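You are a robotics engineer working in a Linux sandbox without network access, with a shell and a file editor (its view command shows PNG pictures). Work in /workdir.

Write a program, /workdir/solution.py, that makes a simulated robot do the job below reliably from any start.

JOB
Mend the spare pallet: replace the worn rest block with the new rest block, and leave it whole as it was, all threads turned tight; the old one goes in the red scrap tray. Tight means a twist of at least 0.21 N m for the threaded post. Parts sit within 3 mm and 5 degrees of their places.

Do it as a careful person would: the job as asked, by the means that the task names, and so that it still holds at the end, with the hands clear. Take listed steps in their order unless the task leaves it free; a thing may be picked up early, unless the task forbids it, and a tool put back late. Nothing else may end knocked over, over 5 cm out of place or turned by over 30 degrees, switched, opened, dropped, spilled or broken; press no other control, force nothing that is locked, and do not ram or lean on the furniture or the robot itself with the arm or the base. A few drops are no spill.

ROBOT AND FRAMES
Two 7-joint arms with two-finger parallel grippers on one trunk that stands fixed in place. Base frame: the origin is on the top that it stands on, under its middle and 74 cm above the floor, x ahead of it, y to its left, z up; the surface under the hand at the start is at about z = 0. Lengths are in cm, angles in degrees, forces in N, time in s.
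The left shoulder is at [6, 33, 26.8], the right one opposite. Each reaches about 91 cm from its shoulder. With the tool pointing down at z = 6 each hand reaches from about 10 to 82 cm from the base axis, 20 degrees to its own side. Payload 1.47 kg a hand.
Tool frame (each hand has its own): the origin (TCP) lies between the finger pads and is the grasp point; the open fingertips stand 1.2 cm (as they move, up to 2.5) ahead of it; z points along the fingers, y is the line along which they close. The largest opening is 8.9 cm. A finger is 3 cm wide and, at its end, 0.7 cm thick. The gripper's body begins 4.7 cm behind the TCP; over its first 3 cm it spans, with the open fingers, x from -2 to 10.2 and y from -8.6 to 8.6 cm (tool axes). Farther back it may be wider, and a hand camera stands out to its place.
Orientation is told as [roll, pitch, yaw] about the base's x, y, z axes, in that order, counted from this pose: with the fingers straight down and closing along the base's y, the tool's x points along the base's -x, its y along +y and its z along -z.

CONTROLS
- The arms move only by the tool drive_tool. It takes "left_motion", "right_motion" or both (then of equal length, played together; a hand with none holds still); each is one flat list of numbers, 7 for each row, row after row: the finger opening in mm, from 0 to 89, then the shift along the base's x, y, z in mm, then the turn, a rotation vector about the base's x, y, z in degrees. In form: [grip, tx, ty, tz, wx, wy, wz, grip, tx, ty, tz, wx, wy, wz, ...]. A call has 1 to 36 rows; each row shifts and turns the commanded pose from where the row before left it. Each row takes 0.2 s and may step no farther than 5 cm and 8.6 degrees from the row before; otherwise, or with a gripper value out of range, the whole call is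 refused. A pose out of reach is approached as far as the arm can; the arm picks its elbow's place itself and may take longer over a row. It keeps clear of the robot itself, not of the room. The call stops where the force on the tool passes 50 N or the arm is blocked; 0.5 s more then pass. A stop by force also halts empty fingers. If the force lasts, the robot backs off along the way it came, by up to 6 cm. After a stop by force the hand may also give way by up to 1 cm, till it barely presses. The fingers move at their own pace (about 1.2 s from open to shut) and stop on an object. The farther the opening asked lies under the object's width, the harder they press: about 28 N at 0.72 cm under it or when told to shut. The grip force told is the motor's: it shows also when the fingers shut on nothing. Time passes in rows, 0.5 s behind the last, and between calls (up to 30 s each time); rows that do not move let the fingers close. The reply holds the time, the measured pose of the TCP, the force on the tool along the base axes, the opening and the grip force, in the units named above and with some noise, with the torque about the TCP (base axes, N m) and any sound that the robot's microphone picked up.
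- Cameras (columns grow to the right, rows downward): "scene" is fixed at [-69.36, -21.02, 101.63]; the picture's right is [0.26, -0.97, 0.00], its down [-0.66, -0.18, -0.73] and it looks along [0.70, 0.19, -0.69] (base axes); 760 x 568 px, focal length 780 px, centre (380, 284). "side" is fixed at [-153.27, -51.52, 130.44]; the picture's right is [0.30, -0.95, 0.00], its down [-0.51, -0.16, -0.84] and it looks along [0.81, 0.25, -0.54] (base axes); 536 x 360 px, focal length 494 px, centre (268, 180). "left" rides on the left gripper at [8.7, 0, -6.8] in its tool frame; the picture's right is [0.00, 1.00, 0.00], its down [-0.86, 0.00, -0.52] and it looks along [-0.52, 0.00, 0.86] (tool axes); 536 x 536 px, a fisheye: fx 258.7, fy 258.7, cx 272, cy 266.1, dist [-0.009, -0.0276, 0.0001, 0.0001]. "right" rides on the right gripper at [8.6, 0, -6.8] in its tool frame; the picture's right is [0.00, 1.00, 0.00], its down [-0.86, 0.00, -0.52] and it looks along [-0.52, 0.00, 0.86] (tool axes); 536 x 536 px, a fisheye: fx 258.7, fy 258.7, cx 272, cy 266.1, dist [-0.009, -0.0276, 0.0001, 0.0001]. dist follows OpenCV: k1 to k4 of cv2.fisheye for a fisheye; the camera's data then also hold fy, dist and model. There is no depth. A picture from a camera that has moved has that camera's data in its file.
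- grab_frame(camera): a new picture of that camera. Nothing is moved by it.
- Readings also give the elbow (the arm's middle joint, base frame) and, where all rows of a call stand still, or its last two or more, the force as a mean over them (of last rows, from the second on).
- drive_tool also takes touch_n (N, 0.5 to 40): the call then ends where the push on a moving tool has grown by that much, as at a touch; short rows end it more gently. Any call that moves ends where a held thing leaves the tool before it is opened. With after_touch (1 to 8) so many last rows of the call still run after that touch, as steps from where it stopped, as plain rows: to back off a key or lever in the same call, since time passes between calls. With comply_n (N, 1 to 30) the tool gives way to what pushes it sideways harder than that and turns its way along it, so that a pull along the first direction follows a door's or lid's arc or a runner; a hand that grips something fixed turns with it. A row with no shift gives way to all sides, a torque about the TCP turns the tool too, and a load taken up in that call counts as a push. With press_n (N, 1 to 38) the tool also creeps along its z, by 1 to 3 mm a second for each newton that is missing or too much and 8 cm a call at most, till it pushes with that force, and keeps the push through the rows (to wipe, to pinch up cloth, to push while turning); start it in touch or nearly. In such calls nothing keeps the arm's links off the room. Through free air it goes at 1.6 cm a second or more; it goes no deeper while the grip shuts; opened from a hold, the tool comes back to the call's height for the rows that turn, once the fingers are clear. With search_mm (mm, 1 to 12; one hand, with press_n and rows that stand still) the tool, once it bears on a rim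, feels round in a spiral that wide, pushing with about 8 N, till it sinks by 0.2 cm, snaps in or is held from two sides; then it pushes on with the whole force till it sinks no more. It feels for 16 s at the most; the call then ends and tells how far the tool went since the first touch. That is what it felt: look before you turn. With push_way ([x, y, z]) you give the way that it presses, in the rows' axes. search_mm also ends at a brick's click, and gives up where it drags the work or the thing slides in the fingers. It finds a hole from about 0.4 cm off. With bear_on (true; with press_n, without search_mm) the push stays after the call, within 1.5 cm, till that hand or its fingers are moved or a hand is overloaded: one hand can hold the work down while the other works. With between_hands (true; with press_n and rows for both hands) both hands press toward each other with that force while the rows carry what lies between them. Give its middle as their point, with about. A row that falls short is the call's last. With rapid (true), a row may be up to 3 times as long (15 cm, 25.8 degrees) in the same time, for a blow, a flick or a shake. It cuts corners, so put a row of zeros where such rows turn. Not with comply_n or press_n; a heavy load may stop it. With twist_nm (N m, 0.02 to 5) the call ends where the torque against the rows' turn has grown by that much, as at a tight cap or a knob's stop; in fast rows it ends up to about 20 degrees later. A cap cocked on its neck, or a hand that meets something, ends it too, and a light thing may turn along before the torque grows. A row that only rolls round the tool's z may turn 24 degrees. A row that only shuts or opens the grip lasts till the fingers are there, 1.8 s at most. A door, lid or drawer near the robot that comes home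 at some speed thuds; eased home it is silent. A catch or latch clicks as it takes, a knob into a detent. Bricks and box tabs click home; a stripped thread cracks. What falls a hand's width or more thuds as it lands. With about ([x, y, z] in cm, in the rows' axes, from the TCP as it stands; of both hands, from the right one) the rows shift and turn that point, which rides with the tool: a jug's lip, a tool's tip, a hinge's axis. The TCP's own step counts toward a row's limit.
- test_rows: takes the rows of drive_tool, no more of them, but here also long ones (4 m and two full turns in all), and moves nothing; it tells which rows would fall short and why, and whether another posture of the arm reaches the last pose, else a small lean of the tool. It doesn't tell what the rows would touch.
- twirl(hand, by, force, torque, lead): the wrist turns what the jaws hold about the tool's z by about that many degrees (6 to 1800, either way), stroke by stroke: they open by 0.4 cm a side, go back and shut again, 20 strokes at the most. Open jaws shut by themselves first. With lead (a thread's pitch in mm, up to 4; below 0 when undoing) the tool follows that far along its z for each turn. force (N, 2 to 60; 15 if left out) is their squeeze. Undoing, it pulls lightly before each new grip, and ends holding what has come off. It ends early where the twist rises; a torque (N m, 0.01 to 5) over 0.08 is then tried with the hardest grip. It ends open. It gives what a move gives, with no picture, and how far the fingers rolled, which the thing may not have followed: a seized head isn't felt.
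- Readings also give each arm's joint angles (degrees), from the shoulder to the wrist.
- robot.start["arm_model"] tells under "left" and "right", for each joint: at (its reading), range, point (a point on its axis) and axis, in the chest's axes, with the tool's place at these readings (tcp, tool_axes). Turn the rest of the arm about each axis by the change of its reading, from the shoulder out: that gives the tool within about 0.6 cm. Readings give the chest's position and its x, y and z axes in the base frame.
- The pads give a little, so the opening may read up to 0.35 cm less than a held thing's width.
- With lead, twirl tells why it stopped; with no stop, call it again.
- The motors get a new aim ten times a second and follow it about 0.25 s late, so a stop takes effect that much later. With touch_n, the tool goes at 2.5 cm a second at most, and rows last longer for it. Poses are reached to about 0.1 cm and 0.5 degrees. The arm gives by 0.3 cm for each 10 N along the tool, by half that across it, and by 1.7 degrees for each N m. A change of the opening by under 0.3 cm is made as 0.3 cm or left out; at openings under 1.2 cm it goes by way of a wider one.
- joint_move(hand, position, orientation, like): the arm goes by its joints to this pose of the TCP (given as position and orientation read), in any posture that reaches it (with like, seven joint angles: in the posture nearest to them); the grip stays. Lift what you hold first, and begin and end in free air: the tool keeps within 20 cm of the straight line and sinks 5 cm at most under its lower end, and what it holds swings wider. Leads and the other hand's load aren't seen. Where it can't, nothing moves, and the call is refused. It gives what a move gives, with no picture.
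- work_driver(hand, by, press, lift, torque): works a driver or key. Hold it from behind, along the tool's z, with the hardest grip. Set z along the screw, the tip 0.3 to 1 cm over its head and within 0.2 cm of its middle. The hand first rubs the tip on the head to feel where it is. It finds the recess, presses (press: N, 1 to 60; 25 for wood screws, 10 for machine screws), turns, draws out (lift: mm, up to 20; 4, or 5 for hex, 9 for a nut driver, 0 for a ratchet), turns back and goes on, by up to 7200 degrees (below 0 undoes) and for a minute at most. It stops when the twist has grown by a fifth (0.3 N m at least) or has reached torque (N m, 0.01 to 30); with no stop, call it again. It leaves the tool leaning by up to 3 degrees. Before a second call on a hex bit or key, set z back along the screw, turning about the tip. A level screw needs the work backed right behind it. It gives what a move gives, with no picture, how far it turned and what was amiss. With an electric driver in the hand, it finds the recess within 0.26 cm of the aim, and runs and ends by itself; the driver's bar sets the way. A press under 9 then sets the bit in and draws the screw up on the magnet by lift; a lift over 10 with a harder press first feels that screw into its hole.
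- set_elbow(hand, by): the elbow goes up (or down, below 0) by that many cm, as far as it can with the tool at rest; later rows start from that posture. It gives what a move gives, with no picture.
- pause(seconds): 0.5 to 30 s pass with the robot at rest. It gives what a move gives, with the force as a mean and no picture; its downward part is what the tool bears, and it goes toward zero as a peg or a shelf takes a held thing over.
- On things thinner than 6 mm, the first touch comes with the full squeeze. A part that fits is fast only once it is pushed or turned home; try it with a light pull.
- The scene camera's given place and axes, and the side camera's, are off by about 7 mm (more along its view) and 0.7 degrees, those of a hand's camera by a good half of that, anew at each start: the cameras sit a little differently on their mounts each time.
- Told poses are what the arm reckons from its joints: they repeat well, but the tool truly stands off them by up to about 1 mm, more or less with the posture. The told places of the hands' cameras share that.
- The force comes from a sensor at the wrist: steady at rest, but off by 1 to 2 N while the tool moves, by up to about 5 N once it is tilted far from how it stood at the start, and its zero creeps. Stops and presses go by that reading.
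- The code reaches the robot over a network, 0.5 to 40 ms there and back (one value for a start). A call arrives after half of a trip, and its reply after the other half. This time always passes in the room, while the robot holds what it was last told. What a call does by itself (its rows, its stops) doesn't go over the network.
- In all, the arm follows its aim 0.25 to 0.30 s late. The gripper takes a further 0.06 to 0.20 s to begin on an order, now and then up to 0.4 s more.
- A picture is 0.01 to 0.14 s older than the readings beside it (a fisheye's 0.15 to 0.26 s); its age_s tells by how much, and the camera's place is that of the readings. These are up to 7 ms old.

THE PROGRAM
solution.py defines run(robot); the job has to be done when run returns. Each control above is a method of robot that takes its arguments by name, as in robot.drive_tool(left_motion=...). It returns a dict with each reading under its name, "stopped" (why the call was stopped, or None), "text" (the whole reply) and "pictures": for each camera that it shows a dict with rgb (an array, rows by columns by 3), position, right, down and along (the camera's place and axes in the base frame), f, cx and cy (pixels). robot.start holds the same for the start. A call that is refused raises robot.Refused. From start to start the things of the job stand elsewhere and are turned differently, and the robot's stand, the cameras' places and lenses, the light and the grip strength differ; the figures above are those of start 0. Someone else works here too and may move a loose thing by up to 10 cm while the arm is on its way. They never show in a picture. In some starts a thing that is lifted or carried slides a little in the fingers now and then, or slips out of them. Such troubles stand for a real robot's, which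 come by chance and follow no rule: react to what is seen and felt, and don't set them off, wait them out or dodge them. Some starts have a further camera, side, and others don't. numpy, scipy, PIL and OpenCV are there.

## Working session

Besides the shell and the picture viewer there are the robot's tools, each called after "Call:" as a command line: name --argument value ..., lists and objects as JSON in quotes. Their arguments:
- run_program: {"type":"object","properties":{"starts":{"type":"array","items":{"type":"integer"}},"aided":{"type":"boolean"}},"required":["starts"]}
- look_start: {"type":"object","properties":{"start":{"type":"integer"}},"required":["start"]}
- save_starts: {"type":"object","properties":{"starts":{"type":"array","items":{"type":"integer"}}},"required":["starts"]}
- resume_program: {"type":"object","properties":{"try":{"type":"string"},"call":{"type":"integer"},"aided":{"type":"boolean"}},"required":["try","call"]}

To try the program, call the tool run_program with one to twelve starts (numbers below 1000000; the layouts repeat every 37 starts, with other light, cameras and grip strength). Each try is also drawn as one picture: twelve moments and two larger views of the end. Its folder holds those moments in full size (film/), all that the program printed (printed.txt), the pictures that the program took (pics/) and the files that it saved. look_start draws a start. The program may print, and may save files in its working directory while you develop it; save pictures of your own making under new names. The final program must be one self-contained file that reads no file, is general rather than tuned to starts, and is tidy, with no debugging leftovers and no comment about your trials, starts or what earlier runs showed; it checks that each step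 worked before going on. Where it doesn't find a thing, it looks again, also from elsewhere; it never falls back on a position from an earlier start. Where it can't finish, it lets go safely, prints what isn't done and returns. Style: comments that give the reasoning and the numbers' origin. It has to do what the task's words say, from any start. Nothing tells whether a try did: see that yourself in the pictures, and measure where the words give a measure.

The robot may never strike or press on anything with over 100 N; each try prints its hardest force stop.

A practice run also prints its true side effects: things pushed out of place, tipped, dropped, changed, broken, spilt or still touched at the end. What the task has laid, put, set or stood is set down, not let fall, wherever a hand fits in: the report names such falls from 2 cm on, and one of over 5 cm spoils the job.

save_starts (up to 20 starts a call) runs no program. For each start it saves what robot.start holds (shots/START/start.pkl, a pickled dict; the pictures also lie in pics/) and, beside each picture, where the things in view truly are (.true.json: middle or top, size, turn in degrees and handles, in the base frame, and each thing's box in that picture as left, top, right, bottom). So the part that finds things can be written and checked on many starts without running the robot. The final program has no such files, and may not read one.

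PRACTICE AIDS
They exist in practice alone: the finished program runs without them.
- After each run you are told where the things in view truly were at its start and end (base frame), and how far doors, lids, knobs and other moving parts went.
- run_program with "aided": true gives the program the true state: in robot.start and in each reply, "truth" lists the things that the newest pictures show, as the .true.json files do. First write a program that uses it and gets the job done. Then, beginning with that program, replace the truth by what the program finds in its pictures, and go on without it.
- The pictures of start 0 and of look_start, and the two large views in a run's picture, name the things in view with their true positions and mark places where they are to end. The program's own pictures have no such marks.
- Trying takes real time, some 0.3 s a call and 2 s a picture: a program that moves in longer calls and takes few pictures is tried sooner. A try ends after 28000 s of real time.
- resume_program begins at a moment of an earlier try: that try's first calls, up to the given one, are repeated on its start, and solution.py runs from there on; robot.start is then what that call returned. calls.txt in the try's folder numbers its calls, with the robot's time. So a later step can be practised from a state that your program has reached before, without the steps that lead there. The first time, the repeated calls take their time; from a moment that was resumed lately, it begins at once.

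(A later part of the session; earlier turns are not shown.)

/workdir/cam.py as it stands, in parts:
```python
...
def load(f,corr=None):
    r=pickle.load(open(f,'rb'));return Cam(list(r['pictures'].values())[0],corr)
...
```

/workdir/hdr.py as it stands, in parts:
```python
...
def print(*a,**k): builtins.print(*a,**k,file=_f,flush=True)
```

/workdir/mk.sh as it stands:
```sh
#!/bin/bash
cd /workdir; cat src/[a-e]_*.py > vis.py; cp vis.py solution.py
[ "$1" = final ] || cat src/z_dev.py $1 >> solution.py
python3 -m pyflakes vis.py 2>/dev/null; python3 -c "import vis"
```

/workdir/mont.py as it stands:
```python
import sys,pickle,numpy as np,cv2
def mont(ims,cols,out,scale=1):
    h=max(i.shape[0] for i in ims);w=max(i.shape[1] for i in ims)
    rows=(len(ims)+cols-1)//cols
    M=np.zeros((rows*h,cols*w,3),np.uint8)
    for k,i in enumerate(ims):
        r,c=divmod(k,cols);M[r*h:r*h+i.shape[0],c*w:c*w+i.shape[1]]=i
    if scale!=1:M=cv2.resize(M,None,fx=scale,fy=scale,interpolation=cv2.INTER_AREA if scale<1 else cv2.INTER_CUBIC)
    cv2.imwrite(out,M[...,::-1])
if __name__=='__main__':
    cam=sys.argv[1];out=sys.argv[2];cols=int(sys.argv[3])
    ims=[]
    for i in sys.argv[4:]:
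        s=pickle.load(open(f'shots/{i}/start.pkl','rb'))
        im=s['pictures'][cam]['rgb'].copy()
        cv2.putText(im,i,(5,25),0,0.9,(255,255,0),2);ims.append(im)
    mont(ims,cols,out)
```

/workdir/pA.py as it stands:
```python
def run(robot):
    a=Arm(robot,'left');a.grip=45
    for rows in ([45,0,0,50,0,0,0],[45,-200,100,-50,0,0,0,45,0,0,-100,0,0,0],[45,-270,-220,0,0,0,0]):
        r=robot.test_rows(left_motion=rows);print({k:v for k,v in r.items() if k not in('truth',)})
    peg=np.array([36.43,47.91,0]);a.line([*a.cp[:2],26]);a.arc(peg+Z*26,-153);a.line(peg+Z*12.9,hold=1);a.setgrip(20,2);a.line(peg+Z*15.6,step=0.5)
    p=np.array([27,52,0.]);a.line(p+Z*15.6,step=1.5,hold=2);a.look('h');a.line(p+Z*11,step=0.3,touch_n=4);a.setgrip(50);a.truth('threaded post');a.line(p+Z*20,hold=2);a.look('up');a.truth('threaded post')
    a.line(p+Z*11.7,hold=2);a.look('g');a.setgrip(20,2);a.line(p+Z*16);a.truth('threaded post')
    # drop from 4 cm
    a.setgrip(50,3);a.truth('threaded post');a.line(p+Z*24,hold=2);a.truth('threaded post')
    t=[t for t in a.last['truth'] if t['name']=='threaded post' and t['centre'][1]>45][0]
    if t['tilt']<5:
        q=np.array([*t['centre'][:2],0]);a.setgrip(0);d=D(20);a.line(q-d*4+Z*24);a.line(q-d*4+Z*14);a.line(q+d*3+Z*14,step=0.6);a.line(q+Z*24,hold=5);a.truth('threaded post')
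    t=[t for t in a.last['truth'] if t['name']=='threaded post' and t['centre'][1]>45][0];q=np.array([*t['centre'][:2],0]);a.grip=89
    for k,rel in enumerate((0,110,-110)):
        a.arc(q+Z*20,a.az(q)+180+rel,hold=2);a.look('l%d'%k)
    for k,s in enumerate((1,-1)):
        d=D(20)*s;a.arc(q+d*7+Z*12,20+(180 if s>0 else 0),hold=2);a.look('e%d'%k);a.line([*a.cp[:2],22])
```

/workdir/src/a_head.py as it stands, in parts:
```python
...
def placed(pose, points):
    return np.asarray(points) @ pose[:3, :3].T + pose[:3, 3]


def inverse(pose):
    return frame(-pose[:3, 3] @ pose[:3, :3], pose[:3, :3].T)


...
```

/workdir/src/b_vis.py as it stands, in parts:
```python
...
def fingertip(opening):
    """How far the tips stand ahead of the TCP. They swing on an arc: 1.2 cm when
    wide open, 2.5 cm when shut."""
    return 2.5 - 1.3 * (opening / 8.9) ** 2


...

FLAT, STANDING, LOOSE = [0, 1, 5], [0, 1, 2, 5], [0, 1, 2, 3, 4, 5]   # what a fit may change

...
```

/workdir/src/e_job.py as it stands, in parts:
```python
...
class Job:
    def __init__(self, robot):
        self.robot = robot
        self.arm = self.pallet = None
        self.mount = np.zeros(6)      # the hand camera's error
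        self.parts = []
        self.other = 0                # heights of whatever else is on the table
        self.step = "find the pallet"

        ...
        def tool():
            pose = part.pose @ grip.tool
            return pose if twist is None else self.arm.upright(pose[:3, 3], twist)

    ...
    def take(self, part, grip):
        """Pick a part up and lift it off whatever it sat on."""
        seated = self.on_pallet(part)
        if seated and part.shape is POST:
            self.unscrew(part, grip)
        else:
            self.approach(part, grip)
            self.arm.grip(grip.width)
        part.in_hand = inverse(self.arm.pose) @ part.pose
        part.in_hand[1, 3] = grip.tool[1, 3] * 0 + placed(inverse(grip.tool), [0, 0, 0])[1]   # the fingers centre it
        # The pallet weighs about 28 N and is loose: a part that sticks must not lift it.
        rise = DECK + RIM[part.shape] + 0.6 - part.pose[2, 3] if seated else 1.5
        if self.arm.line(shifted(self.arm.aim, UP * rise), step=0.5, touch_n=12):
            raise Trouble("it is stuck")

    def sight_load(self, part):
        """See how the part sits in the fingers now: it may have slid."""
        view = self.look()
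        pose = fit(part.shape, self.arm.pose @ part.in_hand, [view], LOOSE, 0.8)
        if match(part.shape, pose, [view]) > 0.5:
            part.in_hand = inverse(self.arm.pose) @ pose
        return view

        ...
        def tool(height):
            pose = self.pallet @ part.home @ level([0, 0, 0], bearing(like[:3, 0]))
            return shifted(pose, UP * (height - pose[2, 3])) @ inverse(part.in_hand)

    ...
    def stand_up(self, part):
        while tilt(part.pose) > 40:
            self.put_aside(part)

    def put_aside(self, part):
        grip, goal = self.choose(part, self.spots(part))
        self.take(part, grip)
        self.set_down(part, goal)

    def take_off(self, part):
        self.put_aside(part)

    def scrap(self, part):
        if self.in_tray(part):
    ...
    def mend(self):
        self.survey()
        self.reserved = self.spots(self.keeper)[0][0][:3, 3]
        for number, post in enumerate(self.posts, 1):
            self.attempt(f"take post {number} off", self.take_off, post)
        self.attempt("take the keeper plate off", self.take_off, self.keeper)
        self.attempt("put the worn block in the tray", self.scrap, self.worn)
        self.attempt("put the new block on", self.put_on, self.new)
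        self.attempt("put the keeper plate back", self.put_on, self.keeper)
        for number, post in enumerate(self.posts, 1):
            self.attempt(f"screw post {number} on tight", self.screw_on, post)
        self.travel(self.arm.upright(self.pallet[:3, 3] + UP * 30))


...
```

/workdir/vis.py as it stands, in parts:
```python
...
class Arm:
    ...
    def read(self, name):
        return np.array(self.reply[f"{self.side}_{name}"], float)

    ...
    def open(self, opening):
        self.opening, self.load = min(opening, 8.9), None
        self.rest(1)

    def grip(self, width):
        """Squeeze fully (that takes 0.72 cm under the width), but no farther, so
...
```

```bash
cd /workdir && cat src/z_dev.py && cat dv.py && grep -n "leans = " -A2 src/e_job.py && ls runs | tail -5 && nproc
```

```text
# ---- practice logging
import pickle, time, traceback
_log = open("log.txt", "w")
np.set_printoptions(suppress=True, linewidth=250, precision=2)
def LOG(*a): print(*a, file=_log, flush=True)
class _Proxy:
    def __init__(s, r): s.r = r; s.start = r.start; s.Refused = r.Refused; s.n = 0; s.job = None; s.truth = []
    def __getattr__(s, name):
        def call(**k):
            r = getattr(s.r, name)(**k); s.n += 1
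            if r.get('truth'): s.truth = r['truth']
            if name == 'drive_tool':
                h = 'left' if 'left_motion' in k else 'right'
                LOG(f"  #{s.n} t{r['t']} n{len(k[h+'_motion'])//7}", *[f"{a}={b}" for a, b in k.items() if 'motion' not in a], r[h+'_position'], r[h+'_orientation'], 'F', r.get(h+'_mean force', r[h+'_force']), 'T', r[h+'_wrist_torque'][2], 'w', r[h+'_gripper_width'], r[h+'_gripper_force'], 'q', [round(q) for q in r[h+'_joint angles']], ('STOP ' + r['stopped'][11:90]) if r['stopped'] else '', *[l for l in r['text'].split('\n') if l.startswith(('heard', 'the '))])
            elif name == 'grab_frame':
                LOG(f"  #{s.n} picture")
                p = dict(r['pictures'][k['camera']]); p['rgb'] = cv2.imencode('.png', p['rgb'])[1]
                pickle.dump(dict(p=p, tool=s.job.arm.pose, w=s.job.arm.read('gripper_width'), mount=s.job.mount.copy(), truth=r.get('truth'), pallet=s.job.pallet, parts=[(q.name, q.pose, q.in_hand) for q in s.job.parts]), open(f'p{s.n:03d}.pkl', 'wb'))
            else: LOG(f"  #{s.n} {name}", r['text'][:230])
            return r
        return call
def _fmt(v):
    if isinstance(v, Part): return f"<{v.name} {_fmt(v.pose)}{' LOST' if v.lost else ''}{' hand ' + _fmt(v.in_hand) if v.in_hand is not None else ''}>"
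    if isinstance(v, Grip): return f"<grip w{v.width:.1f} lean{v.lean} {v.tool[:3,3]}>"
    if isinstance(v, np.ndarray) and v.shape == (4, 4): return f"{v[:3,3]}y{bearing(v[:3,0]):.1f}t{tilt(v):.1f}"
    if isinstance(v, (list, tuple)): return '(' + ' '.join(_fmt(x) for x in v[:5]) + ')'
    if isinstance(v, View): return 'view'
    if isinstance(v, (float, np.floating)): return f'{v:.2f}'
    return '' if callable(v) or isinstance(v, Shape) else str(v)
def _wrap(owner, name, before=True):
    f = getattr(owner, name) if owner else globals()[name]
    def g(*a, **k):
        args = a[1:] if owner else a
        if before: LOG('>', name, *map(_fmt, args))
        t = time.process_time()
        try: r = f(*a, **k)
        except (Trouble, GiveUp) as e: LOG('!!', name, e); raise
        LOG('<', name, *[_fmt(x) for x in args if isinstance(x, Part)], '=', _fmt(r), ('pallet ' + _fmt(a[0].pallet)) if name in ('check_pallet', 'survey') else '', f'cpu{time.process_time()-t:.1f}' if time.process_time() - t > 1 else '')
        return r
    if owner: setattr(owner, name, g)
    else: globals()[name] = g
for _n in 'attempt survey recover find_bore take fit_on set_down release let_go unscrew screw_in'.split(): _wrap(Job, _n)
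for _n in 'choose confirm sight_load check_pallet discover'.split(): _wrap(Job, _n, False)
for _n in ('search', 'fit_pallet'): _wrap(None, _n, False)
_init = Job.__init__
def _init2(self, robot): _init(self, robot); robot.job = self
Job.__init__ = _init2
_run = run
def run(robot):
    p = _Proxy(robot)
    try: _run(p)
    except Exception: LOG(traceback.format_exc()); raise
    finally:
        j = p.job
        if getattr(j, 'bare', None) is not None: pickle.dump(dict(bare=j.bare, other=j.other, mount=j.mount), open('room.pkl', 'wb'))
from vis import *
import pickle,glob,time
from mont import mont
np.set_printoptions(suppress=True,linewidth=200,precision=2)
def toolpose(r,h): return frame(r[h+'_position'],Rotation.from_euler('xyz',r[h+'_orientation'],degrees=True).as_matrix()@np.diag([-1,1,-1.]))
def ld(f,mount=np.zeros(6)):
    r=pickle.load(open(f,'rb'));(h,p),=r['pictures'].items()
    v=View(p,mount,toolpose(r['reading'],h),r['reading'][h+'_gripper_width']) if h in('left','right') else View(p)
    v.rgb=p['rgb'];v.truth={t['name']:t for t in r.get('truth',[])};v.all=r.get('truth',[]);v.tool=toolpose(r['reading'],h) if h in('left','right') else None
    return v
def draw(v,items,s=1):
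    im=cv2.resize(v.rgb,None,fx=s,fy=s,interpolation=cv2.INTER_CUBIC).copy()
    e=cv2.morphologyEx(cv2.resize(v.valid,None,fx=s,fy=s,interpolation=cv2.INTER_NEAREST),cv2.MORPH_GRADIENT,np.ones((2,2)));im[e>0]=(255,0,255)
    for sh,T in items:
        if T is None: continue
        for p in outline(sh,T,v)[1]: cv2.circle(im,tuple(int(round(x)) for x in (p+.5)*s-.5),1,(0,255,0),-1)
    return im
281:        leans = (45, -45, 60, -60, 75, -75, 90, -90) if lying else (0, 12, -12, 24, -24)
282-        if part.shape is POST and self.on_pallet(part):
283:            closings, leans = (90,), (0,)
284-        room = self.room(part)
285-
012_start2
013_start2
014_start2
015_start2
016_start2
2
```

View /workdir/start0/pics/000_scene.png

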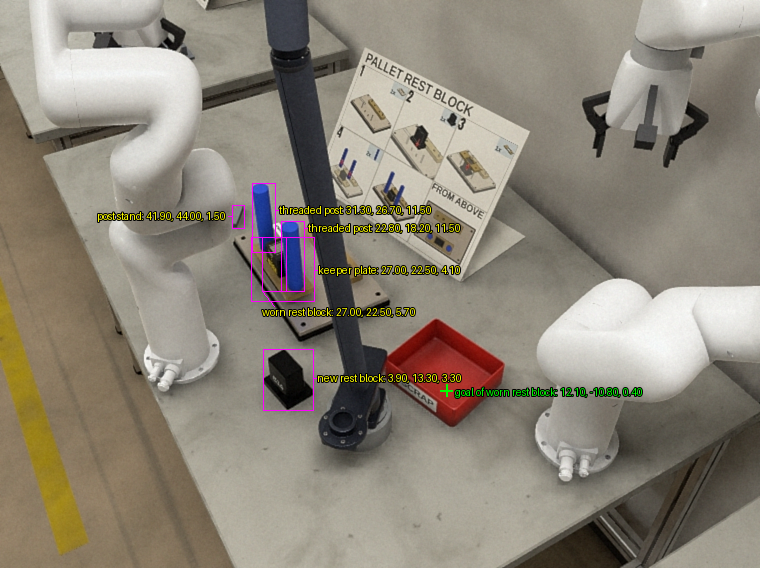

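```bash
cd /workdir && python3 - <<'E'
import re
def sub(f,a,b):
    s=open(f).read(); assert s.count(a)==1,(f,a,s.count(a)); open(f,'w').write(s.replace(a,b))
sub('src/b_vis.py','''    """How far the tips stand ahead of the TCP. They swing on an arc: 1.2 cm when
    wide open, 2.5 cm when shut."""
    return 2.5 - 1.3 * (opening / 8.9) ** 2''','''    """How far the tips stand ahead of the TCP. They swing on links 5.7 cm long:
    1.2 cm when wide open, 2.5 cm when nearly shut."""
    return np.sqrt(5.7 ** 2 - (opening / 2 - 0.75) ** 2) - 3.14''')
sub('src/b_vis.py','FLAT, STANDING, LOOSE = [0, 1, 5], [0, 1, 2, 5], [0, 1, 2, 3, 4, 5]   # what a fit may change','''# What a fit may change, of the three shifts and the three turns.
FLAT, SHIFT, STANDING, LOOSE = [0, 1, 5], [0, 1, 2], [0, 1, 2, 5], [0, 1, 2, 3, 4, 5]''')
sub('src/e_job.py','''        part.in_hand[1, 3] = grip.tool[1, 3] * 0 + placed(inverse(grip.tool), [0, 0, 0])[1]   # the fingers centre it
''','')
sub('src/e_job.py','''part.in_hand, [view], LOOSE, 0.8)''','''part.in_hand, [view], STANDING, 0.8)''')
sub('src/e_job.py''',''' + [])
''',''')
''')
sub('src/e_job.py','''    def take_off(self, part):
        self.put_aside(part)

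''','')
s=open('src/e_job.py').read().replace('self.take_off','self.put_aside');open('src/e_job.py','w').write(s)
sub('src/e_job.py','''        self.parts = []
''','''        self.parts = []
        self.reserved = None          # where the keeper plate is to be put aside
''')
E
./mk.sh && echo ok
```

```text
ok
```

Call:
run_program --starts '[2]' --aided true

```text
start 2: the program ran to its end; ended at 341 s after 232 calls; force stops 0; side effects: none; picture: runs/017_start2/film.png
truly, at the start (base frame, cm): new rest block middle [1.7, 11.8, 3.3], turned 100.0 degrees; keeper plate middle [27.0, 22.5, 4.1], turned -135.0 degrees; threaded post middle [31.3, 26.7, 11.5], turned -135.0 degrees; threaded post middle [22.8, 18.2, 11.5], turned -135.0 degrees; worn rest block middle [27.0, 22.5, 5.7], turned -135.0 degrees; red scrap tray top [16.0, -8.1, 0.4], turned -106.0 degrees; post stand middle [37.3, 44.5, 1.5], turned -166.0 degrees; spare pallet middle [30.7, 18.8, 3.0], turned -135.0 degrees
truly, at the end (base frame, cm): new rest block middle [1.7, 11.8, 3.3], turned 100.0 degrees; keeper plate middle [49.8, 39.5, 0.5], turned -90.0 degrees; threaded post middle [25.9, 46.4, 6.9], turned -121.0 degrees; threaded post middle [32.8, -2.8, 6.9], turned 78.0 degrees; worn rest block middle [15.9, -8.2, 3.7], turned 134.0 degrees; red scrap tray top [16.0, -8.1, 0.4], turned -106.0 degrees; scrap tray middle [16.0, -8.1, 2.5], turned -106.0 degrees; spare pallet middle [30.7, 18.8, 3.0], turned -135.0 degrees
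Trouble to take post 2 off: it slipped out of the fingers
Trouble to put the new block on: the hand cannot get at it
Trouble to put the new block on: the hand cannot get at it
Trouble to put the new block on: the hand cannot get at it
Trouble to put the new block on: the hand cannot get at it
Trouble to put the new block on: the hand cannot get at it
Trouble to put the new block on: the arm fell short
Trouble to put the new block on: the arm fell short
Not done: put the new block on, and all after it (put the new block on: the arm fell short).
```

```bash
cd /workdir && cat > lg.sh <<'E'
#!/bin/bash
# compact log: ./lg.sh dir [from] [to]
f=runs/$1/log.txt
awk -v a=${2:-0} -v b=${3:-99999} '/^  #/{n=substr($1,2)+0} n>=a && n<=b' $f | grep -v 'test_rows' | sed -e 's/ q \[.*\] / /; s/ q \[[^]]*\]//; s/, / /g; s/  */ /g' | cut -c1-${W:-200}
E
chmod +x lg.sh; ./lg.sh 017_start2 | grep -v '^ #' | head -90
```

```text
> survey
< fit_pallet = [26.84 22.42 2.4 ]y-134.9t0.0 
< search = [15.9 -8.14 -0.11]y74.2t1.3 
< discover <scrap tray [15.9 -8.14 0. ]y74.2t0.0> = None 
< search = [ 1.77 11.75 0.1 ]y99.5t1.5 cpu2.2
< discover <new block [ 1.77 11.75 0. ]y99.5t0.0> = None cpu2.2
< survey = None pallet [26.84 22.42 2.4 ]y-134.9t0.0 cpu4.6
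> attempt take post 1 off <post [31.08 26.67 4.6 ]y-134.9t0.0>
< choose <post [31.08 26.67 4.6 ]y-134.9t0.0> = (<grip w3.0 lean0 [ 0. 0. 11.7]> [25.84 46.42 0. ]y-150.0t0.0) 
> take <post [31.08 26.67 4.6 ]y-134.9t0.0> <grip w3.0 lean0 [ 0. 0. 11.7]>
> unscrew <post [31.08 26.67 4.6 ]y-134.9t0.0> <grip w3.0 lean0 [ 0. 0. 11.7]>
< fit_pallet = [26.89 22.43 2.4 ]y-135.1t0.0 
< check_pallet = None pallet [26.84 22.42 2.4 ]y-134.9t0.0 
< confirm <post [31.12 26.71 4.6 ]y-79.6t0.0> = 0.06 
< confirm <post [31.17 26.74 4.6 ]y-77.0t0.0> = 0.06 
< unscrew <post [31.07 26.67 5.71]y-43.7t0.0> = None 
< take <post [31.07 26.67 5.71]y-43.7t0.0 hand [ 0.05 -0.1 11.7 ]y159.6t179.6> = None 
> set_down <post [31.07 26.67 5.71]y-43.7t0.0 hand [ 0.05 -0.1 11.7 ]y159.6t179.6> [25.84 46.42 0. ]y-150.0t0.0
> release <post [31.07 26.67 5.71]y-43.7t0.0 hand [ 0.05 -0.1 11.7 ]y159.6t179.6>
< confirm <post [25.71 46.28 0. ]y-112.6t0.0> = 0.25 
< release <post [25.71 46.28 0. ]y-112.6t0.0> = None 
< set_down <post [25.71 46.28 0. ]y-112.6t0.0> = None 
< attempt <post [25.71 46.28 0. ]y-112.6t0.0> = None 
> attempt take post 2 off <post [22.6 18.17 4.6 ]y-134.9t0.0>
< choose <post [22.6 18.17 4.6 ]y-134.9t0.0> = (<grip w3.0 lean0 [ 0. 0. 11.7]> [32.84 -2.58 0. ]y120.0t0.0) 
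> take <post [22.6 18.17 4.6 ]y-134.9t0.0> <grip w3.0 lean0 [ 0. 0. 11.7]>
> unscrew <post [22.6 18.17 4.6 ]y-134.9t0.0> <grip w3.0 lean0 [ 0. 0. 11.7]>
< fit_pallet = [26.79 22.41 2.4 ]y-134.9t0.0 
< check_pallet = None pallet [26.84 22.42 2.4 ]y-134.9t0.0 
< confirm <post [22.6 18.22 4.6 ]y-170.5t0.0> = 0.04 
< confirm <post [22.61 18.22 4.6 ]y-168.9t0.0> = 0.01 
< unscrew <post [22.51 18.2 5.68]y-114.8t0.0> = None 
!! take it slipped out of the fingers
> let_go
< let_go = None 
> recover <post [22.47 18.3 6.59]y-114.8t0.3 LOST>
< fit_pallet = [26.76 22.42 2.4 ]y-134.9t0.0 
< check_pallet = None pallet [26.84 22.42 2.4 ]y-134.9t0.0 
< search = [22.55 18.21 5.15]y-39.4t0.2 
< recover <post [22.55 18.21 5.15]y-39.4t0.0> = None 
< choose <post [22.55 18.21 5.15]y-39.4t0.0> = (<grip w3.0 lean0 [ 0. 0. 11.7]> [32.84 -2.58 0. ]y120.0t0.0) 
> take <post [22.55 18.21 5.15]y-39.4t0.0> <grip w3.0 lean0 [ 0. 0. 11.7]>
> unscrew <post [22.55 18.21 5.15]y-39.4t0.0> <grip w3.0 lean0 [ 0. 0. 11.7]>
< fit_pallet = [26.75 22.41 2.4 ]y-134.9t0.0 
< check_pallet = None pallet [26.84 22.42 2.4 ]y-134.9t0.0 
< confirm <post [22.52 18.19 5.15]y-91.1t0.0> = 0.03 
< confirm <post [22.51 18.21 5.15]y-145.7t0.0> = 0.01 
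< unscrew <post [22.54 18.21 5.47]y170.9t0.0> = None 
< take <post [22.54 18.21 5.47]y170.9t0.0 hand [-0.04 -0.15 11.7 ]y-82.2t179.7> = None 
> set_down <post [22.54 18.21 5.47]y170.9t0.0 hand [-0.04 -0.15 11.7 ]y-82.2t179.7> [32.84 -2.58 0. ]y120.0t0.0
> release <post [22.54 18.21 5.47]y170.9t0.0 hand [-0.04 -0.15 11.7 ]y-82.2t179.7>
< confirm <post [32.71 -2.84 0. ]y63.5t0.0> = 0.16 
< release <post [32.71 -2.84 0. ]y63.5t0.0> = None 
< set_down <post [32.71 -2.84 0. ]y63.5t0.0> = None 
< attempt <post [32.71 -2.84 0. ]y63.5t0.0> = None cpu1.8
> attempt take the keeper plate off <keeper plate [26.84 22.42 3.6 ]y-134.9t0.0>
< choose <keeper plate [26.84 22.42 3.6 ]y-134.9t0.0> = (<grip w5.4 lean0 [0. 0. 1.9]> [49.84 39.42 0. ]y-90.0t0.0) 
> take <keeper plate [26.84 22.42 3.6 ]y-134.9t0.0> <grip w5.4 lean0 [0. 0. 1.9]>
< fit_pallet = [26.82 22.38 2.4 ]y-134.9t0.0 
< check_pallet = None pallet [26.84 22.42 2.4 ]y-134.9t0.0 
< confirm <keeper plate [26.81 22.39 3.6 ]y-135.0t0.0> = 0.04 
< confirm <keeper plate [26.82 22.4 3.6 ]y-134.9t0.0> = 0.01 
< take <keeper plate [26.82 22.4 3.6 ]y-134.9t0.0 hand [0.04 0.03 1.94]y179.9t179.8> = None 
> set_down <keeper plate [26.82 22.4 3.6 ]y-134.9t0.0 hand [0.04 0.03 1.94]y179.9t179.8> [49.84 39.42 0. ]y-90.0t0.0
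> release <keeper plate [26.82 22.4 3.6 ]y-134.9t0.0 hand [0.04 0.03 1.94]y179.9t179.8>
< confirm <keeper plate [49.77 39.49 0.65]y-90.1t0.0> = 0.09 
< release <keeper plate [49.77 39.49 0.65]y-90.1t0.0> = None 
< set_down <keeper plate [49.77 39.49 0.65]y-90.1t0.0> = None 
< attempt <keeper plate [49.77 39.49 0.65]y-90.1t0.0> = None 
> attempt put the worn block in the tray <worn block [26.84 22.42 2.4 ]y-134.9t0.0>
< choose <worn block [26.84 22.42 2.4 ]y-134.9t0.0> = (<grip w3.4 lean0 [0. 0. 5.1]> [15.9 -8.14 0.4 ]y134.2t0.0) 
> take <worn block [26.84 22.42 2.4 ]y-134.9t0.0> <grip w3.4 lean0 [0. 0. 5.1]>
< fit_pallet = [26.8 22.38 2.4 ]y-134.9t0.0 
< check_pallet = None pallet [26.84 22.42 2.4 ]y-134.9t0.0 
< confirm <worn block [26.83 22.4 2.4 ]y-134.8t0.0> = 0.02 
< take <worn block [26.83 22.4 2.4 ]y-134.8t0.0 hand [-0.01 -0.01 5.1 ]y-180.0t179.8> = None 
< confirm <scrap tray [15.83 -8.16 0. ]y74.3t0.0> = 0.08 
> release <worn block [26.83 22.4 2.4 ]y-134.8t0.0 hand [-0.01 -0.01 5.1 ]y-180.0t179.8>
< confirm <worn block [15.69 -8.26 0. ]y133.2t0.0> = 0.20 
< release <worn block [15.69 -8.26 0. ]y133.2t0.0> = None 
< attempt <worn block [15.69 -8.26 0. ]y133.2t0.0> = None 
> attempt put the new block on <new block [ 1.77 11.75 0. ]y99.5t0.0>
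!! choose the hand cannot get at it
> let_go
< let_go = None 
!! choose the hand cannot get at it
> let_go
< let_go = None 
!! choose the hand cannot get at it
> let_go
```

View /workdir/runs/017_start2/film.png

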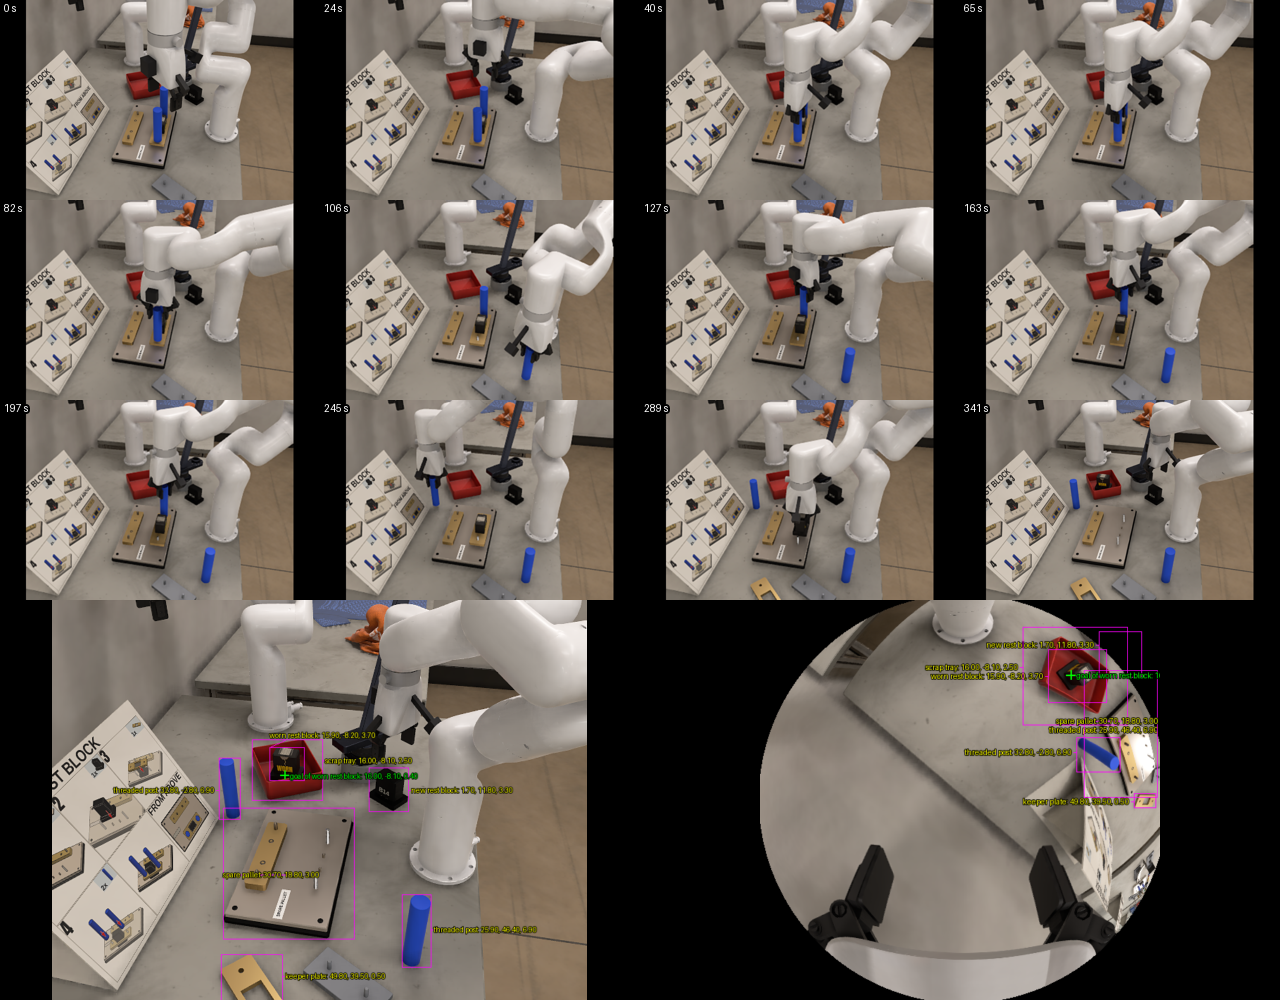

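```bash
cd /workdir && grep -n test_rows runs/017_start2/log.txt | cut -c1-260 | sed -n '5,14p;60,66p'; grep -c test_rows runs/017_start2/log.txt; tail -22 runs/017_start2/log.txt | cut -c1-230; grep -n "keeper plate \[49" -B6 runs/017_start2/log.txt | sed -n 1,14p | cut -c1-200
```

```text
236:  #166 test_rows every row is in reach
264:  #182 test_rows left hand would fall short: row 5, 6, 7, 8, 9, 10, 11, 12, 13, 14 (row 5: the arm would meet the robot's body; short by 3.7 cm and 33.0 degrees; another posture of the arm reaches the last pose)
265:  #183 test_rows left hand would fall short: row 5, 6, 7, 8 (row 5: the arm would meet the robot's body; short by 3.7 cm and 33.0 degrees; another posture of the arm reaches the last pose)
266:  #184 test_rows left hand would fall short: row 5, 6, 7, 8, 9, 10, 11, 12, 13, 14, 15 (row 5: the arm would meet the robot's body; short by 4.0 cm and 35.0 degrees; another posture of the arm reaches the last pose)
267:  #185 test_rows left hand would fall short: row 5, 6, 7, 8 (row 5: the arm would meet the robot's body; short by 4.0 cm and 35.0 degrees; another posture of the arm reaches the last pose)
268:  #186 test_rows left hand would fall short: row 5, 6, 7, 8, 9, 10, 11, 12, 13, 14, 15 (row 5: the arm would meet the robot's body; short by 4.3 cm and 38.0 degrees; another posture of the arm reaches the last pose)
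269:  #187 test_rows left hand would fall short: row 5, 6, 7, 8 (row 5: the arm would meet the robot's body; short by 4.3 cm and 38.0 degrees; another posture of the arm reaches the last pose)
275:  #190 test_rows left hand would fall short: row 5, 6, 7, 8, 9, 10, 11, 12, 13, 14 (row 5: the arm would meet the robot's body; short by 3.7 cm and 33.0 degrees; another posture of the arm reaches the last pose)
276:  #191 test_rows left hand would fall short: row 5, 6, 7, 8 (row 5: the arm would meet the robot's body; short by 3.7 cm and 33.0 degrees; another posture of the arm reaches the last pose)
277:  #192 test_rows left hand would fall short: row 5, 6, 7, 8, 9, 10, 11, 12, 13, 14, 15 (row 5: the arm would meet the robot's body; short by 4.0 cm and 35.0 degrees; another posture of the arm reaches the last pose)
37
  #222 test_rows every row is in reach
< choose <new block [ 1.77 11.75  0.  ]y99.5t0.0> = (<grip w3.4 lean0 [0.  0.  5.1]> [26.84 22.42  2.4 ]y-134.9t0.0)  
> take <new block [ 1.77 11.75  0.  ]y99.5t0.0> <grip w3.4 lean0 [0.  0.  5.1]>
  #223 t323.3 n1 [15.84, -8.19, 44.63] [0.0, -0.3, 134.3] F [-0.48, -0.09, 0.15] T -0.01 w 5.59 0.0 q [46, -7, 27, 87, 3, 99, 28] 
  #224 t325.6 n36 [11.91, -5.06, 59.07] [0.4, -0.1, 94.2] F [-0.6, -0.3, 0.1] T 0.0 w 5.59 0.0 q [66, 18, 33, 25, -14, 138, 1] 
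  #225 t326.6 n2 [11.89, -5.05, 59.02] [0.3, -0.2, 94.3] F [-0.57, -0.45, 0.01] T 0.0 w 5.59 0.1 q [66, 18, 33, 25, -14, 138, 1] 
!! take the arm fell short
> let_go
  #226 t327.9 n1 [11.89, -5.05, 59.02] [0.3, -0.2, 94.3] F [-0.57, -0.47, 0.0] T 0.0 w 8.6 0.1 q [66, 18, 33, 25, -14, 138, 1] 
  #227 t328.7 n7 touch_n=15 [11.89, -5.05, 59.02] [0.3, -0.2, 94.3] F [-0.6, -0.4, 0.0] T 0.0 w 8.6 0.1 q [66, 18, 33, 25, -14, 138, 1] 
< let_go = None  
  #228 test_rows every row is in reach
< choose <new block [ 1.77 11.75  0.  ]y99.5t0.0> = (<grip w3.4 lean0 [0.  0.  5.1]> [26.84 22.42  2.4 ]y-134.9t0.0)  
> take <new block [ 1.77 11.75  0.  ]y99.5t0.0> <grip w3.4 lean0 [0.  0.  5.1]>
  #229 t330.1 n1 [11.91, -5.05, 59.02] [0.3, -0.2, 94.3] F [-0.6, -0.44, -0.04] T -0.01 w 5.59 0.0 q [66, 18, 33, 25, -14, 138, 1] 
  #230 t336.6 n30 [1.77, 11.82, 8.09] [-0.1, 0.0, -80.4] F [-0.74, -0.82, -0.28] T 0.0 w 5.59 0.1 q [100, -41, 2, 178, 2, 43, -160] 
!! take the arm fell short
> let_go
  #231 t338.0 n1 [1.77, 11.82, 8.08] [-0.1, -0.1, -80.4] F [-0.62, -0.05, 0.31] T 0.0 w 8.6 0.1 q [100, -41, 2, 178, 2, 43, -160] 
  #232 t340.9 n7 touch_n=15 [1.76, 11.83, 14.13] [-0.2, -0.1, -80.4] F [-0.7, -0.2, 0.0] T 0.0 w 8.6 0.1 q [100, -51, 2, 171, 2, 60, -160] 
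< let_go = None  
!! attempt put the new block on: the arm fell short
225-  #161 t271.7 n1 [49.75, 39.33, 3.48] [-0.2, 0.1, -90.1] F [-0.16, -0.12, -1.4] T 0.01 w 5.41 27.8 q [-3, 15, -5, 134, 2, 31, 80] 
226-  #162 t273.4 n11 touch_n=3 [49.8, 39.36, 2.59] [-0.3, 0.1, -90.1] F [-0.5, -0.3, -1.3] T 0.0 w 5.41 27.6 q [-3, 16, -5, 134, 2, 29, 80] STOP row 6 (left hand): the force on the tool changed by as
227-> release <keeper plate [26.82 22.4   3.6 ]y-134.9t0.0 hand [0.04 0.03 1.94]y179.9t179.8>
228-  #163 t274.5 n1 [49.81, 39.36, 2.6] [-0.3, 0.1, -90.1] F [-0.46, -0.32, 0.15] T 0.0 w 6.76 0.0 q [-3, 16, -5, 134, 2, 29, 80] 
229-  #164 t276.9 n9 [49.82, 39.37, 11.57] [-0.3, 0.1, -90.1] F [-0.29, -0.06, 0.29] T 0.0 w 6.76 0.1 q [-2, 4, -6, 132, 0, 44, 81] 
230-  #165 picture
231:< confirm <keeper plate [49.77 39.49  0.65]y-90.1t0.0> = 0.09  
232:< release <keeper plate [49.77 39.49  0.65]y-90.1t0.0> = None  
233:< set_down <keeper plate [49.77 39.49  0.65]y-90.1t0.0> = None  
234:< attempt <keeper plate [49.77 39.49  0.65]y-90.1t0.0> = None  
```

```bash
cd /workdir && ./lg.sh 017_start2 0 62 | cut -c1-130; grep -A1 "> release" runs/017_start2/log.txt | grep '#' | cut -c1-110
```

```text
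> survey
 #1 t1.4 n3 [36.41 37.63 36.04] [0.0 0.0 0.0] F [-0.37 -0.11 0.34] T 0.0 w 8.88 0.1 
 #2 t2.8 n4 [33.66 37.24 40.03] [0.0 0.0 0.0] F [-0.52 -0.17 0.57] T 0.0 w 8.88 0.0 
 #3 t3.9 n3 [32.67 -33.0 35.98] [0.0 0.0 0.0] F [-0.39 0.02 0.25] T -0.01 w 8.88 0.1 
 #4 t4.7 n1 [33.68 37.24 40.02] [0.0 0.0 0.0] F [0.02 0.01 0.48] T 0.01 w 8.88 0.0 
 #5 t7.9 n13 [25.85 23.16 29.01] [-0.2 -0.2 -86.5] F [-0.35 0.16 0.16] T 0.0 w 8.88 0.1 
 #6 picture
 #7 t10.5 n10 [25.88 23.13 28.99] [-0.1 -0.2 -146.3] F [-0.3 -0.16 0.25] T 0.0 w 8.88 0.1 
 #8 picture
 #9 t13.2 n10 [25.86 23.15 28.97] [0.1 -0.2 153.6] F [-0.07 0.01 0.68] T 0.0 w 8.88 0.0 
 #10 picture
 #11 t15.8 n10 [25.84 23.13 28.98] [0.2 0.1 93.6] F [-0.25 0.03 0.69] T 0.0 w 8.88 0.0 
 #12 picture
 #13 t18.4 n10 [25.88 23.13 29.01] [-0.1 0.1 33.7] F [-0.15 -0.08 0.09] T 0.0 w 8.88 0.2 
 #14 picture
< fit_pallet = [26.84 22.42 2.4 ]y-134.9t0.0 
< search = [15.9 -8.14 -0.11]y74.2t1.3 
< discover <scrap tray [15.9 -8.14 0. ]y74.2t0.0> = None 
< search = [ 1.77 11.75 0.1 ]y99.5t1.5 cpu2.2
< discover <new block [ 1.77 11.75 0. ]y99.5t0.0> = None cpu2.2
< survey = None pallet [26.84 22.42 2.4 ]y-134.9t0.0 cpu4.6
> attempt take post 1 off <post [31.08 26.67 4.6 ]y-134.9t0.0>
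< choose <post [31.08 26.67 4.6 ]y-134.9t0.0> = (<grip w3.0 lean0 [ 0. 0. 11.7]> [25.84 46.42 0. ]y-150.0t0.0) 
> take <post [31.08 26.67 4.6 ]y-134.9t0.0> <grip w3.0 lean0 [ 0. 0. 11.7]>
> unscrew <post [31.08 26.67 4.6 ]y-134.9t0.0> <grip w3.0 lean0 [ 0. 0. 11.7]>
 #16 t23.8 n1 [25.88 23.12 29.0] [-0.1 0.1 33.7] F [-0.12 -0.05 0.15] T 0.0 w 5.2 0.1 
 #17 t25.4 n5 [31.06 26.66 23.32] [0.0 -0.1 35.9] F [0.37 0.22 -0.18] T 0.01 w 5.2 0.1 
 #18 picture
< fit_pallet = [26.89 22.43 2.4 ]y-135.1t0.0 
< check_pallet = None pallet [26.84 22.42 2.4 ]y-134.9t0.0 
< confirm <post [31.12 26.71 4.6 ]y-79.6t0.0> = 0.06 
 #19 t26.3 n1 [31.12 26.65 21.28] [0.0 -0.1 35.9] F [-0.5 0.2 0.8] T 0.0 w 5.2 0.1 
 #20 t29.4 n13 touch_n=5 [31.09 26.71 16.35] [0.0 -0.1 35.9] F [-0.04 -0.08 0.4] T 0.01 w 5.2 0.1 
 #21 picture
< confirm <post [31.17 26.74 4.6 ]y-77.0t0.0> = 0.06 
 #22 picture
 #23 t30.4 n1 [31.08 26.72 17.27] [-0.1 -0.2 35.9] F [0.3 -0.1 0.6] T 0.0 w 5.2 0.2 
 #24 t31.5 n3 [31.07 26.71 16.45] [0.0 -0.1 35.9] F [-0.4 -0.1 0.5] T 0.01 w 5.2 0.1 
 #25 t32.7 n1 [31.07 26.71 16.45] [0.0 -0.1 35.9] F [-0.45 -0.06 0.48] T 0.0 w 4.21 0.2 
 #26 t33.4 n1 [31.07 26.71 16.45] [0.0 -0.1 35.9] F [-0.46 -0.04 0.51] T 0.01 w 4.21 0.0 
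 #27 t34.5 n3 [31.07 26.7 16.45] [0.0 -0.1 35.9] F [-0.45 -0.08 0.5] T 0.01 w 4.21 0.0 
 #28 t36.3 n3 [31.13 26.63 16.46] [-0.1 -0.1 35.9] F [0.56 -1.7 0.34] T 0.0 w 2.92 23.9 
 #29 t40.2 n17 [31.17 26.81 16.57] [0.2 0.1 -64.3] F [7.49 4.0 -6.89] T 0.01 w 2.92 23.9 
 #30 t41.0 n1 [31.18 26.81 16.56] [0.2 0.2 -64.3] F [4.6 5.1 -0.3] T -0.02 w 2.92 23.5 
 #31 t42.6 n1 [31.18 26.82 16.56] [0.2 0.1 -64.4] F [0.13 -0.17 0.53] T 0.0 w 4.16 0.1 
 #32 t45.6 n12 [31.04 26.69 16.53] [0.2 0.1 35.7] F [-0.6 0.1 0.5] T -0.01 w 4.16 0.1 
 #33 t46.8 n3 [31.03 26.67 16.58] [0.1 0.1 35.7] F [-0.39 -0.21 0.31] T 0.0 w 4.16 0.0 
 #34 t48.5 n3 [31.07 26.62 16.59] [0.0 0.1 35.7] F [0.76 -1.73 0.08] T 0.0 w 2.97 25.7 
 #35 t52.5 n17 [31.15 26.86 16.72] [0.2 0.2 -64.1] F [6.98 5.34 -6.31] T -0.02 w 2.97 25.4 
 #36 t53.2 n1 [31.15 26.86 16.72] [0.2 0.1 -64.1] F [3.6 5.6 0.1] T 0.02 w 2.97 24.7 
 #37 t54.8 n1 [31.15 26.87 16.71] [0.2 0.1 -64.1] F [-0.17 0.04 0.57] T 0.0 w 4.16 0.0 
 #38 t57.7 n12 [31.06 26.66 16.67] [-0.1 0.0 35.6] F [-0.2 0.1 0.2] T -0.01 w 4.16 0.0 
 #39 t58.9 n3 [31.06 26.66 16.66] [0.2 -0.1 35.7] F [-0.09 -0.14 0.4] T 0.0 w 4.16 0.0 
 #40 t60.6 n3 [31.09 26.61 16.67] [0.1 -0.1 35.7] F [0.76 -1.55 0.52] T 0.0 w 2.92 24.5 
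 #41 t64.5 n17 [31.16 26.84 16.76] [0.2 0.0 -64.2] F [6.81 3.58 -6.56] T -0.01 w 2.92 24.6 
 #42 t65.3 n1 [31.16 26.83 16.76] [0.2 0.0 -64.2] F [5.3 4.7 -2.3] T 0.01 w 2.92 24.8 
 #43 t66.9 n1 [31.17 26.84 16.75] [0.2 0.0 -64.2] F [-0.27 0.04 0.3] T -0.01 w 4.16 0.0 
 #44 t69.8 n12 [31.07 26.67 16.8] [0.1 0.1 35.5] F [-0.3 -0.1 0.3] T 0.0 w 4.16 0.1 
 #45 t71.0 n3 [31.07 26.69 16.8] [0.2 0.0 35.8] F [-0.16 -0.21 0.65] T 0.01 w 4.16 0.1 
 #46 t72.7 n3 [31.11 26.64 16.81] [0.1 0.0 35.8] F [0.25 -0.76 0.56] T 0.0 w 2.97 25.5 
 #47 t76.7 n17 [31.14 26.84 16.9] [0.2 -0.1 -63.9] F [5.43 4.02 -6.06] T 0.01 w 2.97 25.2 
 #48 t77.4 n1 [31.15 26.83 16.9] [0.2 0.0 -63.9] F [3.0 5.4 0.3] T -0.01 w 2.97 24.7 
 #49 t79.0 n1 [31.15 26.84 16.9] [0.2 -0.1 -63.8] F [-0.79 -0.11 0.47] T 0.0 w 4.16 0.1 
 #50 t81.9 n12 [31.13 26.67 16.92] [0.1 -0.2 35.6] F [-0.1 0.2 0.3] T 0.0 w 4.16 0.1 
 #51 t83.1 n3 [31.11 26.66 16.92] [0.2 -0.2 35.9] F [-0.08 0.2 0.45] T 0.0 w 4.16 0.1 
 #52 t84.6 n3 [31.13 26.63 16.92] [0.2 -0.2 35.9] F [0.39 -0.81 0.38] T 0.0 w 2.92 25.4 
 #53 t88.6 n17 [31.16 26.79 17.03] [0.3 0.0 -64.1] F [7.81 4.45 -6.58] T 0.01 w 2.92 25.0 
 #54 t89.3 n1 [31.16 26.78 17.03] [0.3 0.0 -64.1] F [2.8 2.6 0.3] T 0.04 w 2.92 25.0 
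 #55 t90.9 n1 [31.17 26.8 17.02] [0.3 0.0 -64.1] F [0.0 -0.41 0.24] T 0.0 w 4.16 0.0 
 #56 t93.8 n12 [31.08 26.65 17.0] [-0.3 0.1 35.5] F [-0.4 0.0 0.2] T 0.0 w 4.16 0.2 
 #57 t95.0 n3 [31.11 26.68 17.07] [-0.2 0.1 35.8] F [-0.35 0.01 0.13] T 0.01 w 4.16 0.1 
 #58 t96.8 n3 [31.13 26.66 17.08] [-0.2 0.1 35.8] F [0.29 -0.79 0.07] T -0.01 w 2.97 25.1 
 #59 t100.7 n17 [31.12 26.7 17.41] [0.2 -0.3 -64.1] F [1.57 0.03 -1.09] T 0.0 w 2.97 24.6 
< unscrew <post [31.07 26.67 5.71]y-43.7t0.0> = None 
 #60 t101.6 n2 touch_n=12 [31.11 26.66 18.3] [-0.2 -0.1 -64.1] F [-0.4 -0.1 -0.8] T 0.0 w 2.97 25.2 
< take <post [31.07 26.67 5.71]y-43.7t0.0 hand [ 0.05 -0.1 11.7 ]y159.6t179.6> = None 
> set_down <post [31.07 26.67 5.71]y-43.7t0.0 hand [ 0.05 -0.1 11.7 ]y159.6t179.6> [25.84 46.42 0. ]y-150.0t0.0
 #61 t106.2 n20 [25.86 46.36 13.42] [0.4 -0.5 -170.4] F [-0.42 -0.14 -1.14] T 0.01 w 2.97 25.6 
 #62 t107.0 n1 [25.86 46.35 13.42] [0.4 -0.5 -170.3] F [-0.05 -0.58 -0.88] T 0.0 w 2.97 25.7 
  #64 t110.1 n1 [25.9, 46.37, 11.95] [0.1, -0.2, -170.4] F [0.25, -0.13, 0.45] T 0.0 w 4.37 0.0 q [3, -50, -42
  #148 t249.5 n1 [32.84, -2.75, 11.77] [0.3, 0.1, -142.1] F [-0.07, 0.09, 0.39] T -0.01 w 4.37 0.1 q [30, 5, 2
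  #163 t274.5 n1 [49.81, 39.36, 2.6] [-0.3, 0.1, -90.1] F [-0.46, -0.32, 0.15] T 0.0 w 6.76 0.0 q [-3, 16, -5,
  #179 t299.6 n1 [15.83, -8.14, 5.55] [0.0, -0.4, 134.3] F [-0.01, 0.35, 0.11] T 0.0 w 4.71 0.0 q [50, 10, 26,
```

```bash
cd /workdir && cat mont.py && python3 - <<'E'
import json,glob,cv2,numpy as np
from mont import mont
ims=[]
for s in range(37):
    f=glob.glob(f'shots/{s}/pics/*scene.true.json')
    if not f: continue
    T=json.load(open(f[0])); T=T if isinstance(T,list) else T.get('things',T)
    im=cv2.imread(f[0].replace('.true.json','.png'))
    for t in T:
        if t['name']=='new rest block':
            b=t.get('box') or t.get('box_px')
            if b is None: print(t);break
            cx,cy=int((b[0]+b[2])/2),int((b[1]+b[3])/2)
            c=cv2.copyMakeBorder(im,50,50,50,50,0)[cy+10:cy+90,cx+10:cx+90]
            c=cv2.resize((255*(c/255.)**0.6).astype(np.uint8),None,fx=2,fy=2,interpolation=cv2.INTER_CUBIC)
            yaw=[v for k,v in t.items() if 'turn' in k][0]
            cv2.putText(c,f"{s}:{yaw}",(2,14),0,0.5,(0,255,255),1); ims.append(c)
while len(ims)%8: ims.append(ims[0]*0)
cv2.imwrite('v/blocks.png',np.vstack([np.hstack(ims[i:i+8]) for i in range(0,len(ims),8)]))
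E
```

```text
import sys,pickle,numpy as np,cv2
def mont(ims,cols,out,scale=1):
    h=max(i.shape[0] for i in ims);w=max(i.shape[1] for i in ims)
    rows=(len(ims)+cols-1)//cols
    M=np.zeros((rows*h,cols*w,3),np.uint8)
    for k,i in enumerate(ims):
        r,c=divmod(k,cols);M[r*h:r*h+i.shape[0],c*w:c*w+i.shape[1]]=i
    if scale!=1:M=cv2.resize(M,None,fx=scale,fy=scale,interpolation=cv2.INTER_AREA if scale<1 else cv2.INTER_CUBIC)
    cv2.imwrite(out,M[...,::-1])
if __name__=='__main__':
    cam=sys.argv[1];out=sys.argv[2];cols=int(sys.argv[3])
    ims=[]
    for i in sys.argv[4:]:
        s=pickle.load(open(f'shots/{i}/start.pkl','rb'))
        im=s['pictures'][cam]['rgb'].copy()
        cv2.putText(im,i,(5,25),0,0.9,(255,255,0),2);ims.append(im)
    mont(ims,cols,out)Traceback (most recent call last):
  File "<stdin>", line 16, in <module>
IndexError: list index out of range
```

View /workdir/v/blocks.png

```text
The path /workdir/v/blocks.png does not exist. Please provide a valid path.
```

```bash
cd /workdir && find shots/3 -type f | head; f=$(find shots/3 -name '*scene*true.json'); head -c 600 $f
```

```text
shots/3/start.pkl
shots/3/pics/000_scene.png
shots/3/pics/000_left.json
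shots/3/pics/000_left.png
shots/3/pics/000_side.true.json
shots/3/pics/000_scene.json
shots/3/pics/000_scene.true.json
shots/3/pics/000_right.true.json
shots/3/pics/000_right.png
shots/3/pics/000_left.true.json
{"time_s": 0.0, "things": [{"name": "new rest block", "centre": [12.5, 11.2, 3.3], "size": [7.2, 5.2, 6.6], "yaw": 59.0, "tilt": 0, "foot_top_z": [0.0, 6.6], "box": [434, 318, 468, 361]}, {"name": "keeper plate", "centre": [27.0, 29.6, 4.1], "size": [16.0, 5.4, 1.0], "yaw": -135.0, "tilt": 0, "foot_top_z": [3.6, 4.6], "box": [350, 368, 423, 412]}, {"name": "threaded post", "centre": [31.3, 33.8, 11.5], "size": [3.0, 3.0, 13.7], "yaw": -135.0, "tilt": 0, "foot_top_z": [4.7, 18.4], "box": [358, 335, 374, 402]}, {"name": "threaded post", "centre": [22.8, 25.3, 11.5], "size": [3.0, 3.0, 13.7], "ya
```

```bash
cd /workdir && python3 - <<'E'
import json,glob,cv2,numpy as np
ims=[]
for s in range(37):
    f=glob.glob(f'shots/{s}/pics/*scene.true.json')
    if not f: continue
    T=json.load(open(f[0]))['things']
    im=cv2.imread(f[0].replace('.true.json','.png'))
    for t in T:
        if t['name']=='new rest block':
            b=t.get('box')
            cx,cy=int((b[0]+b[2])/2),int((b[1]+b[3])/2)
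            c=cv2.copyMakeBorder(im,50,50,50,50,0)[cy+10:cy+90,cx+10:cx+90]
            c=cv2.resize((255*(c/255.)**0.6).astype(np.uint8),None,fx=2,fy=2,interpolation=cv2.INTER_CUBIC)
            cv2.putText(c,f"{s}:{t['yaw']:.0f}",(2,14),0,0.5,(0,255,255),1); ims.append(c)
while len(ims)%8: ims.append(ims[0]*0)
cv2.imwrite('v/blocks.png',np.vstack([np.hstack(ims[i:i+8]) for i in range(0,len(ims),8)]))
E
```

```text
(no output)
```

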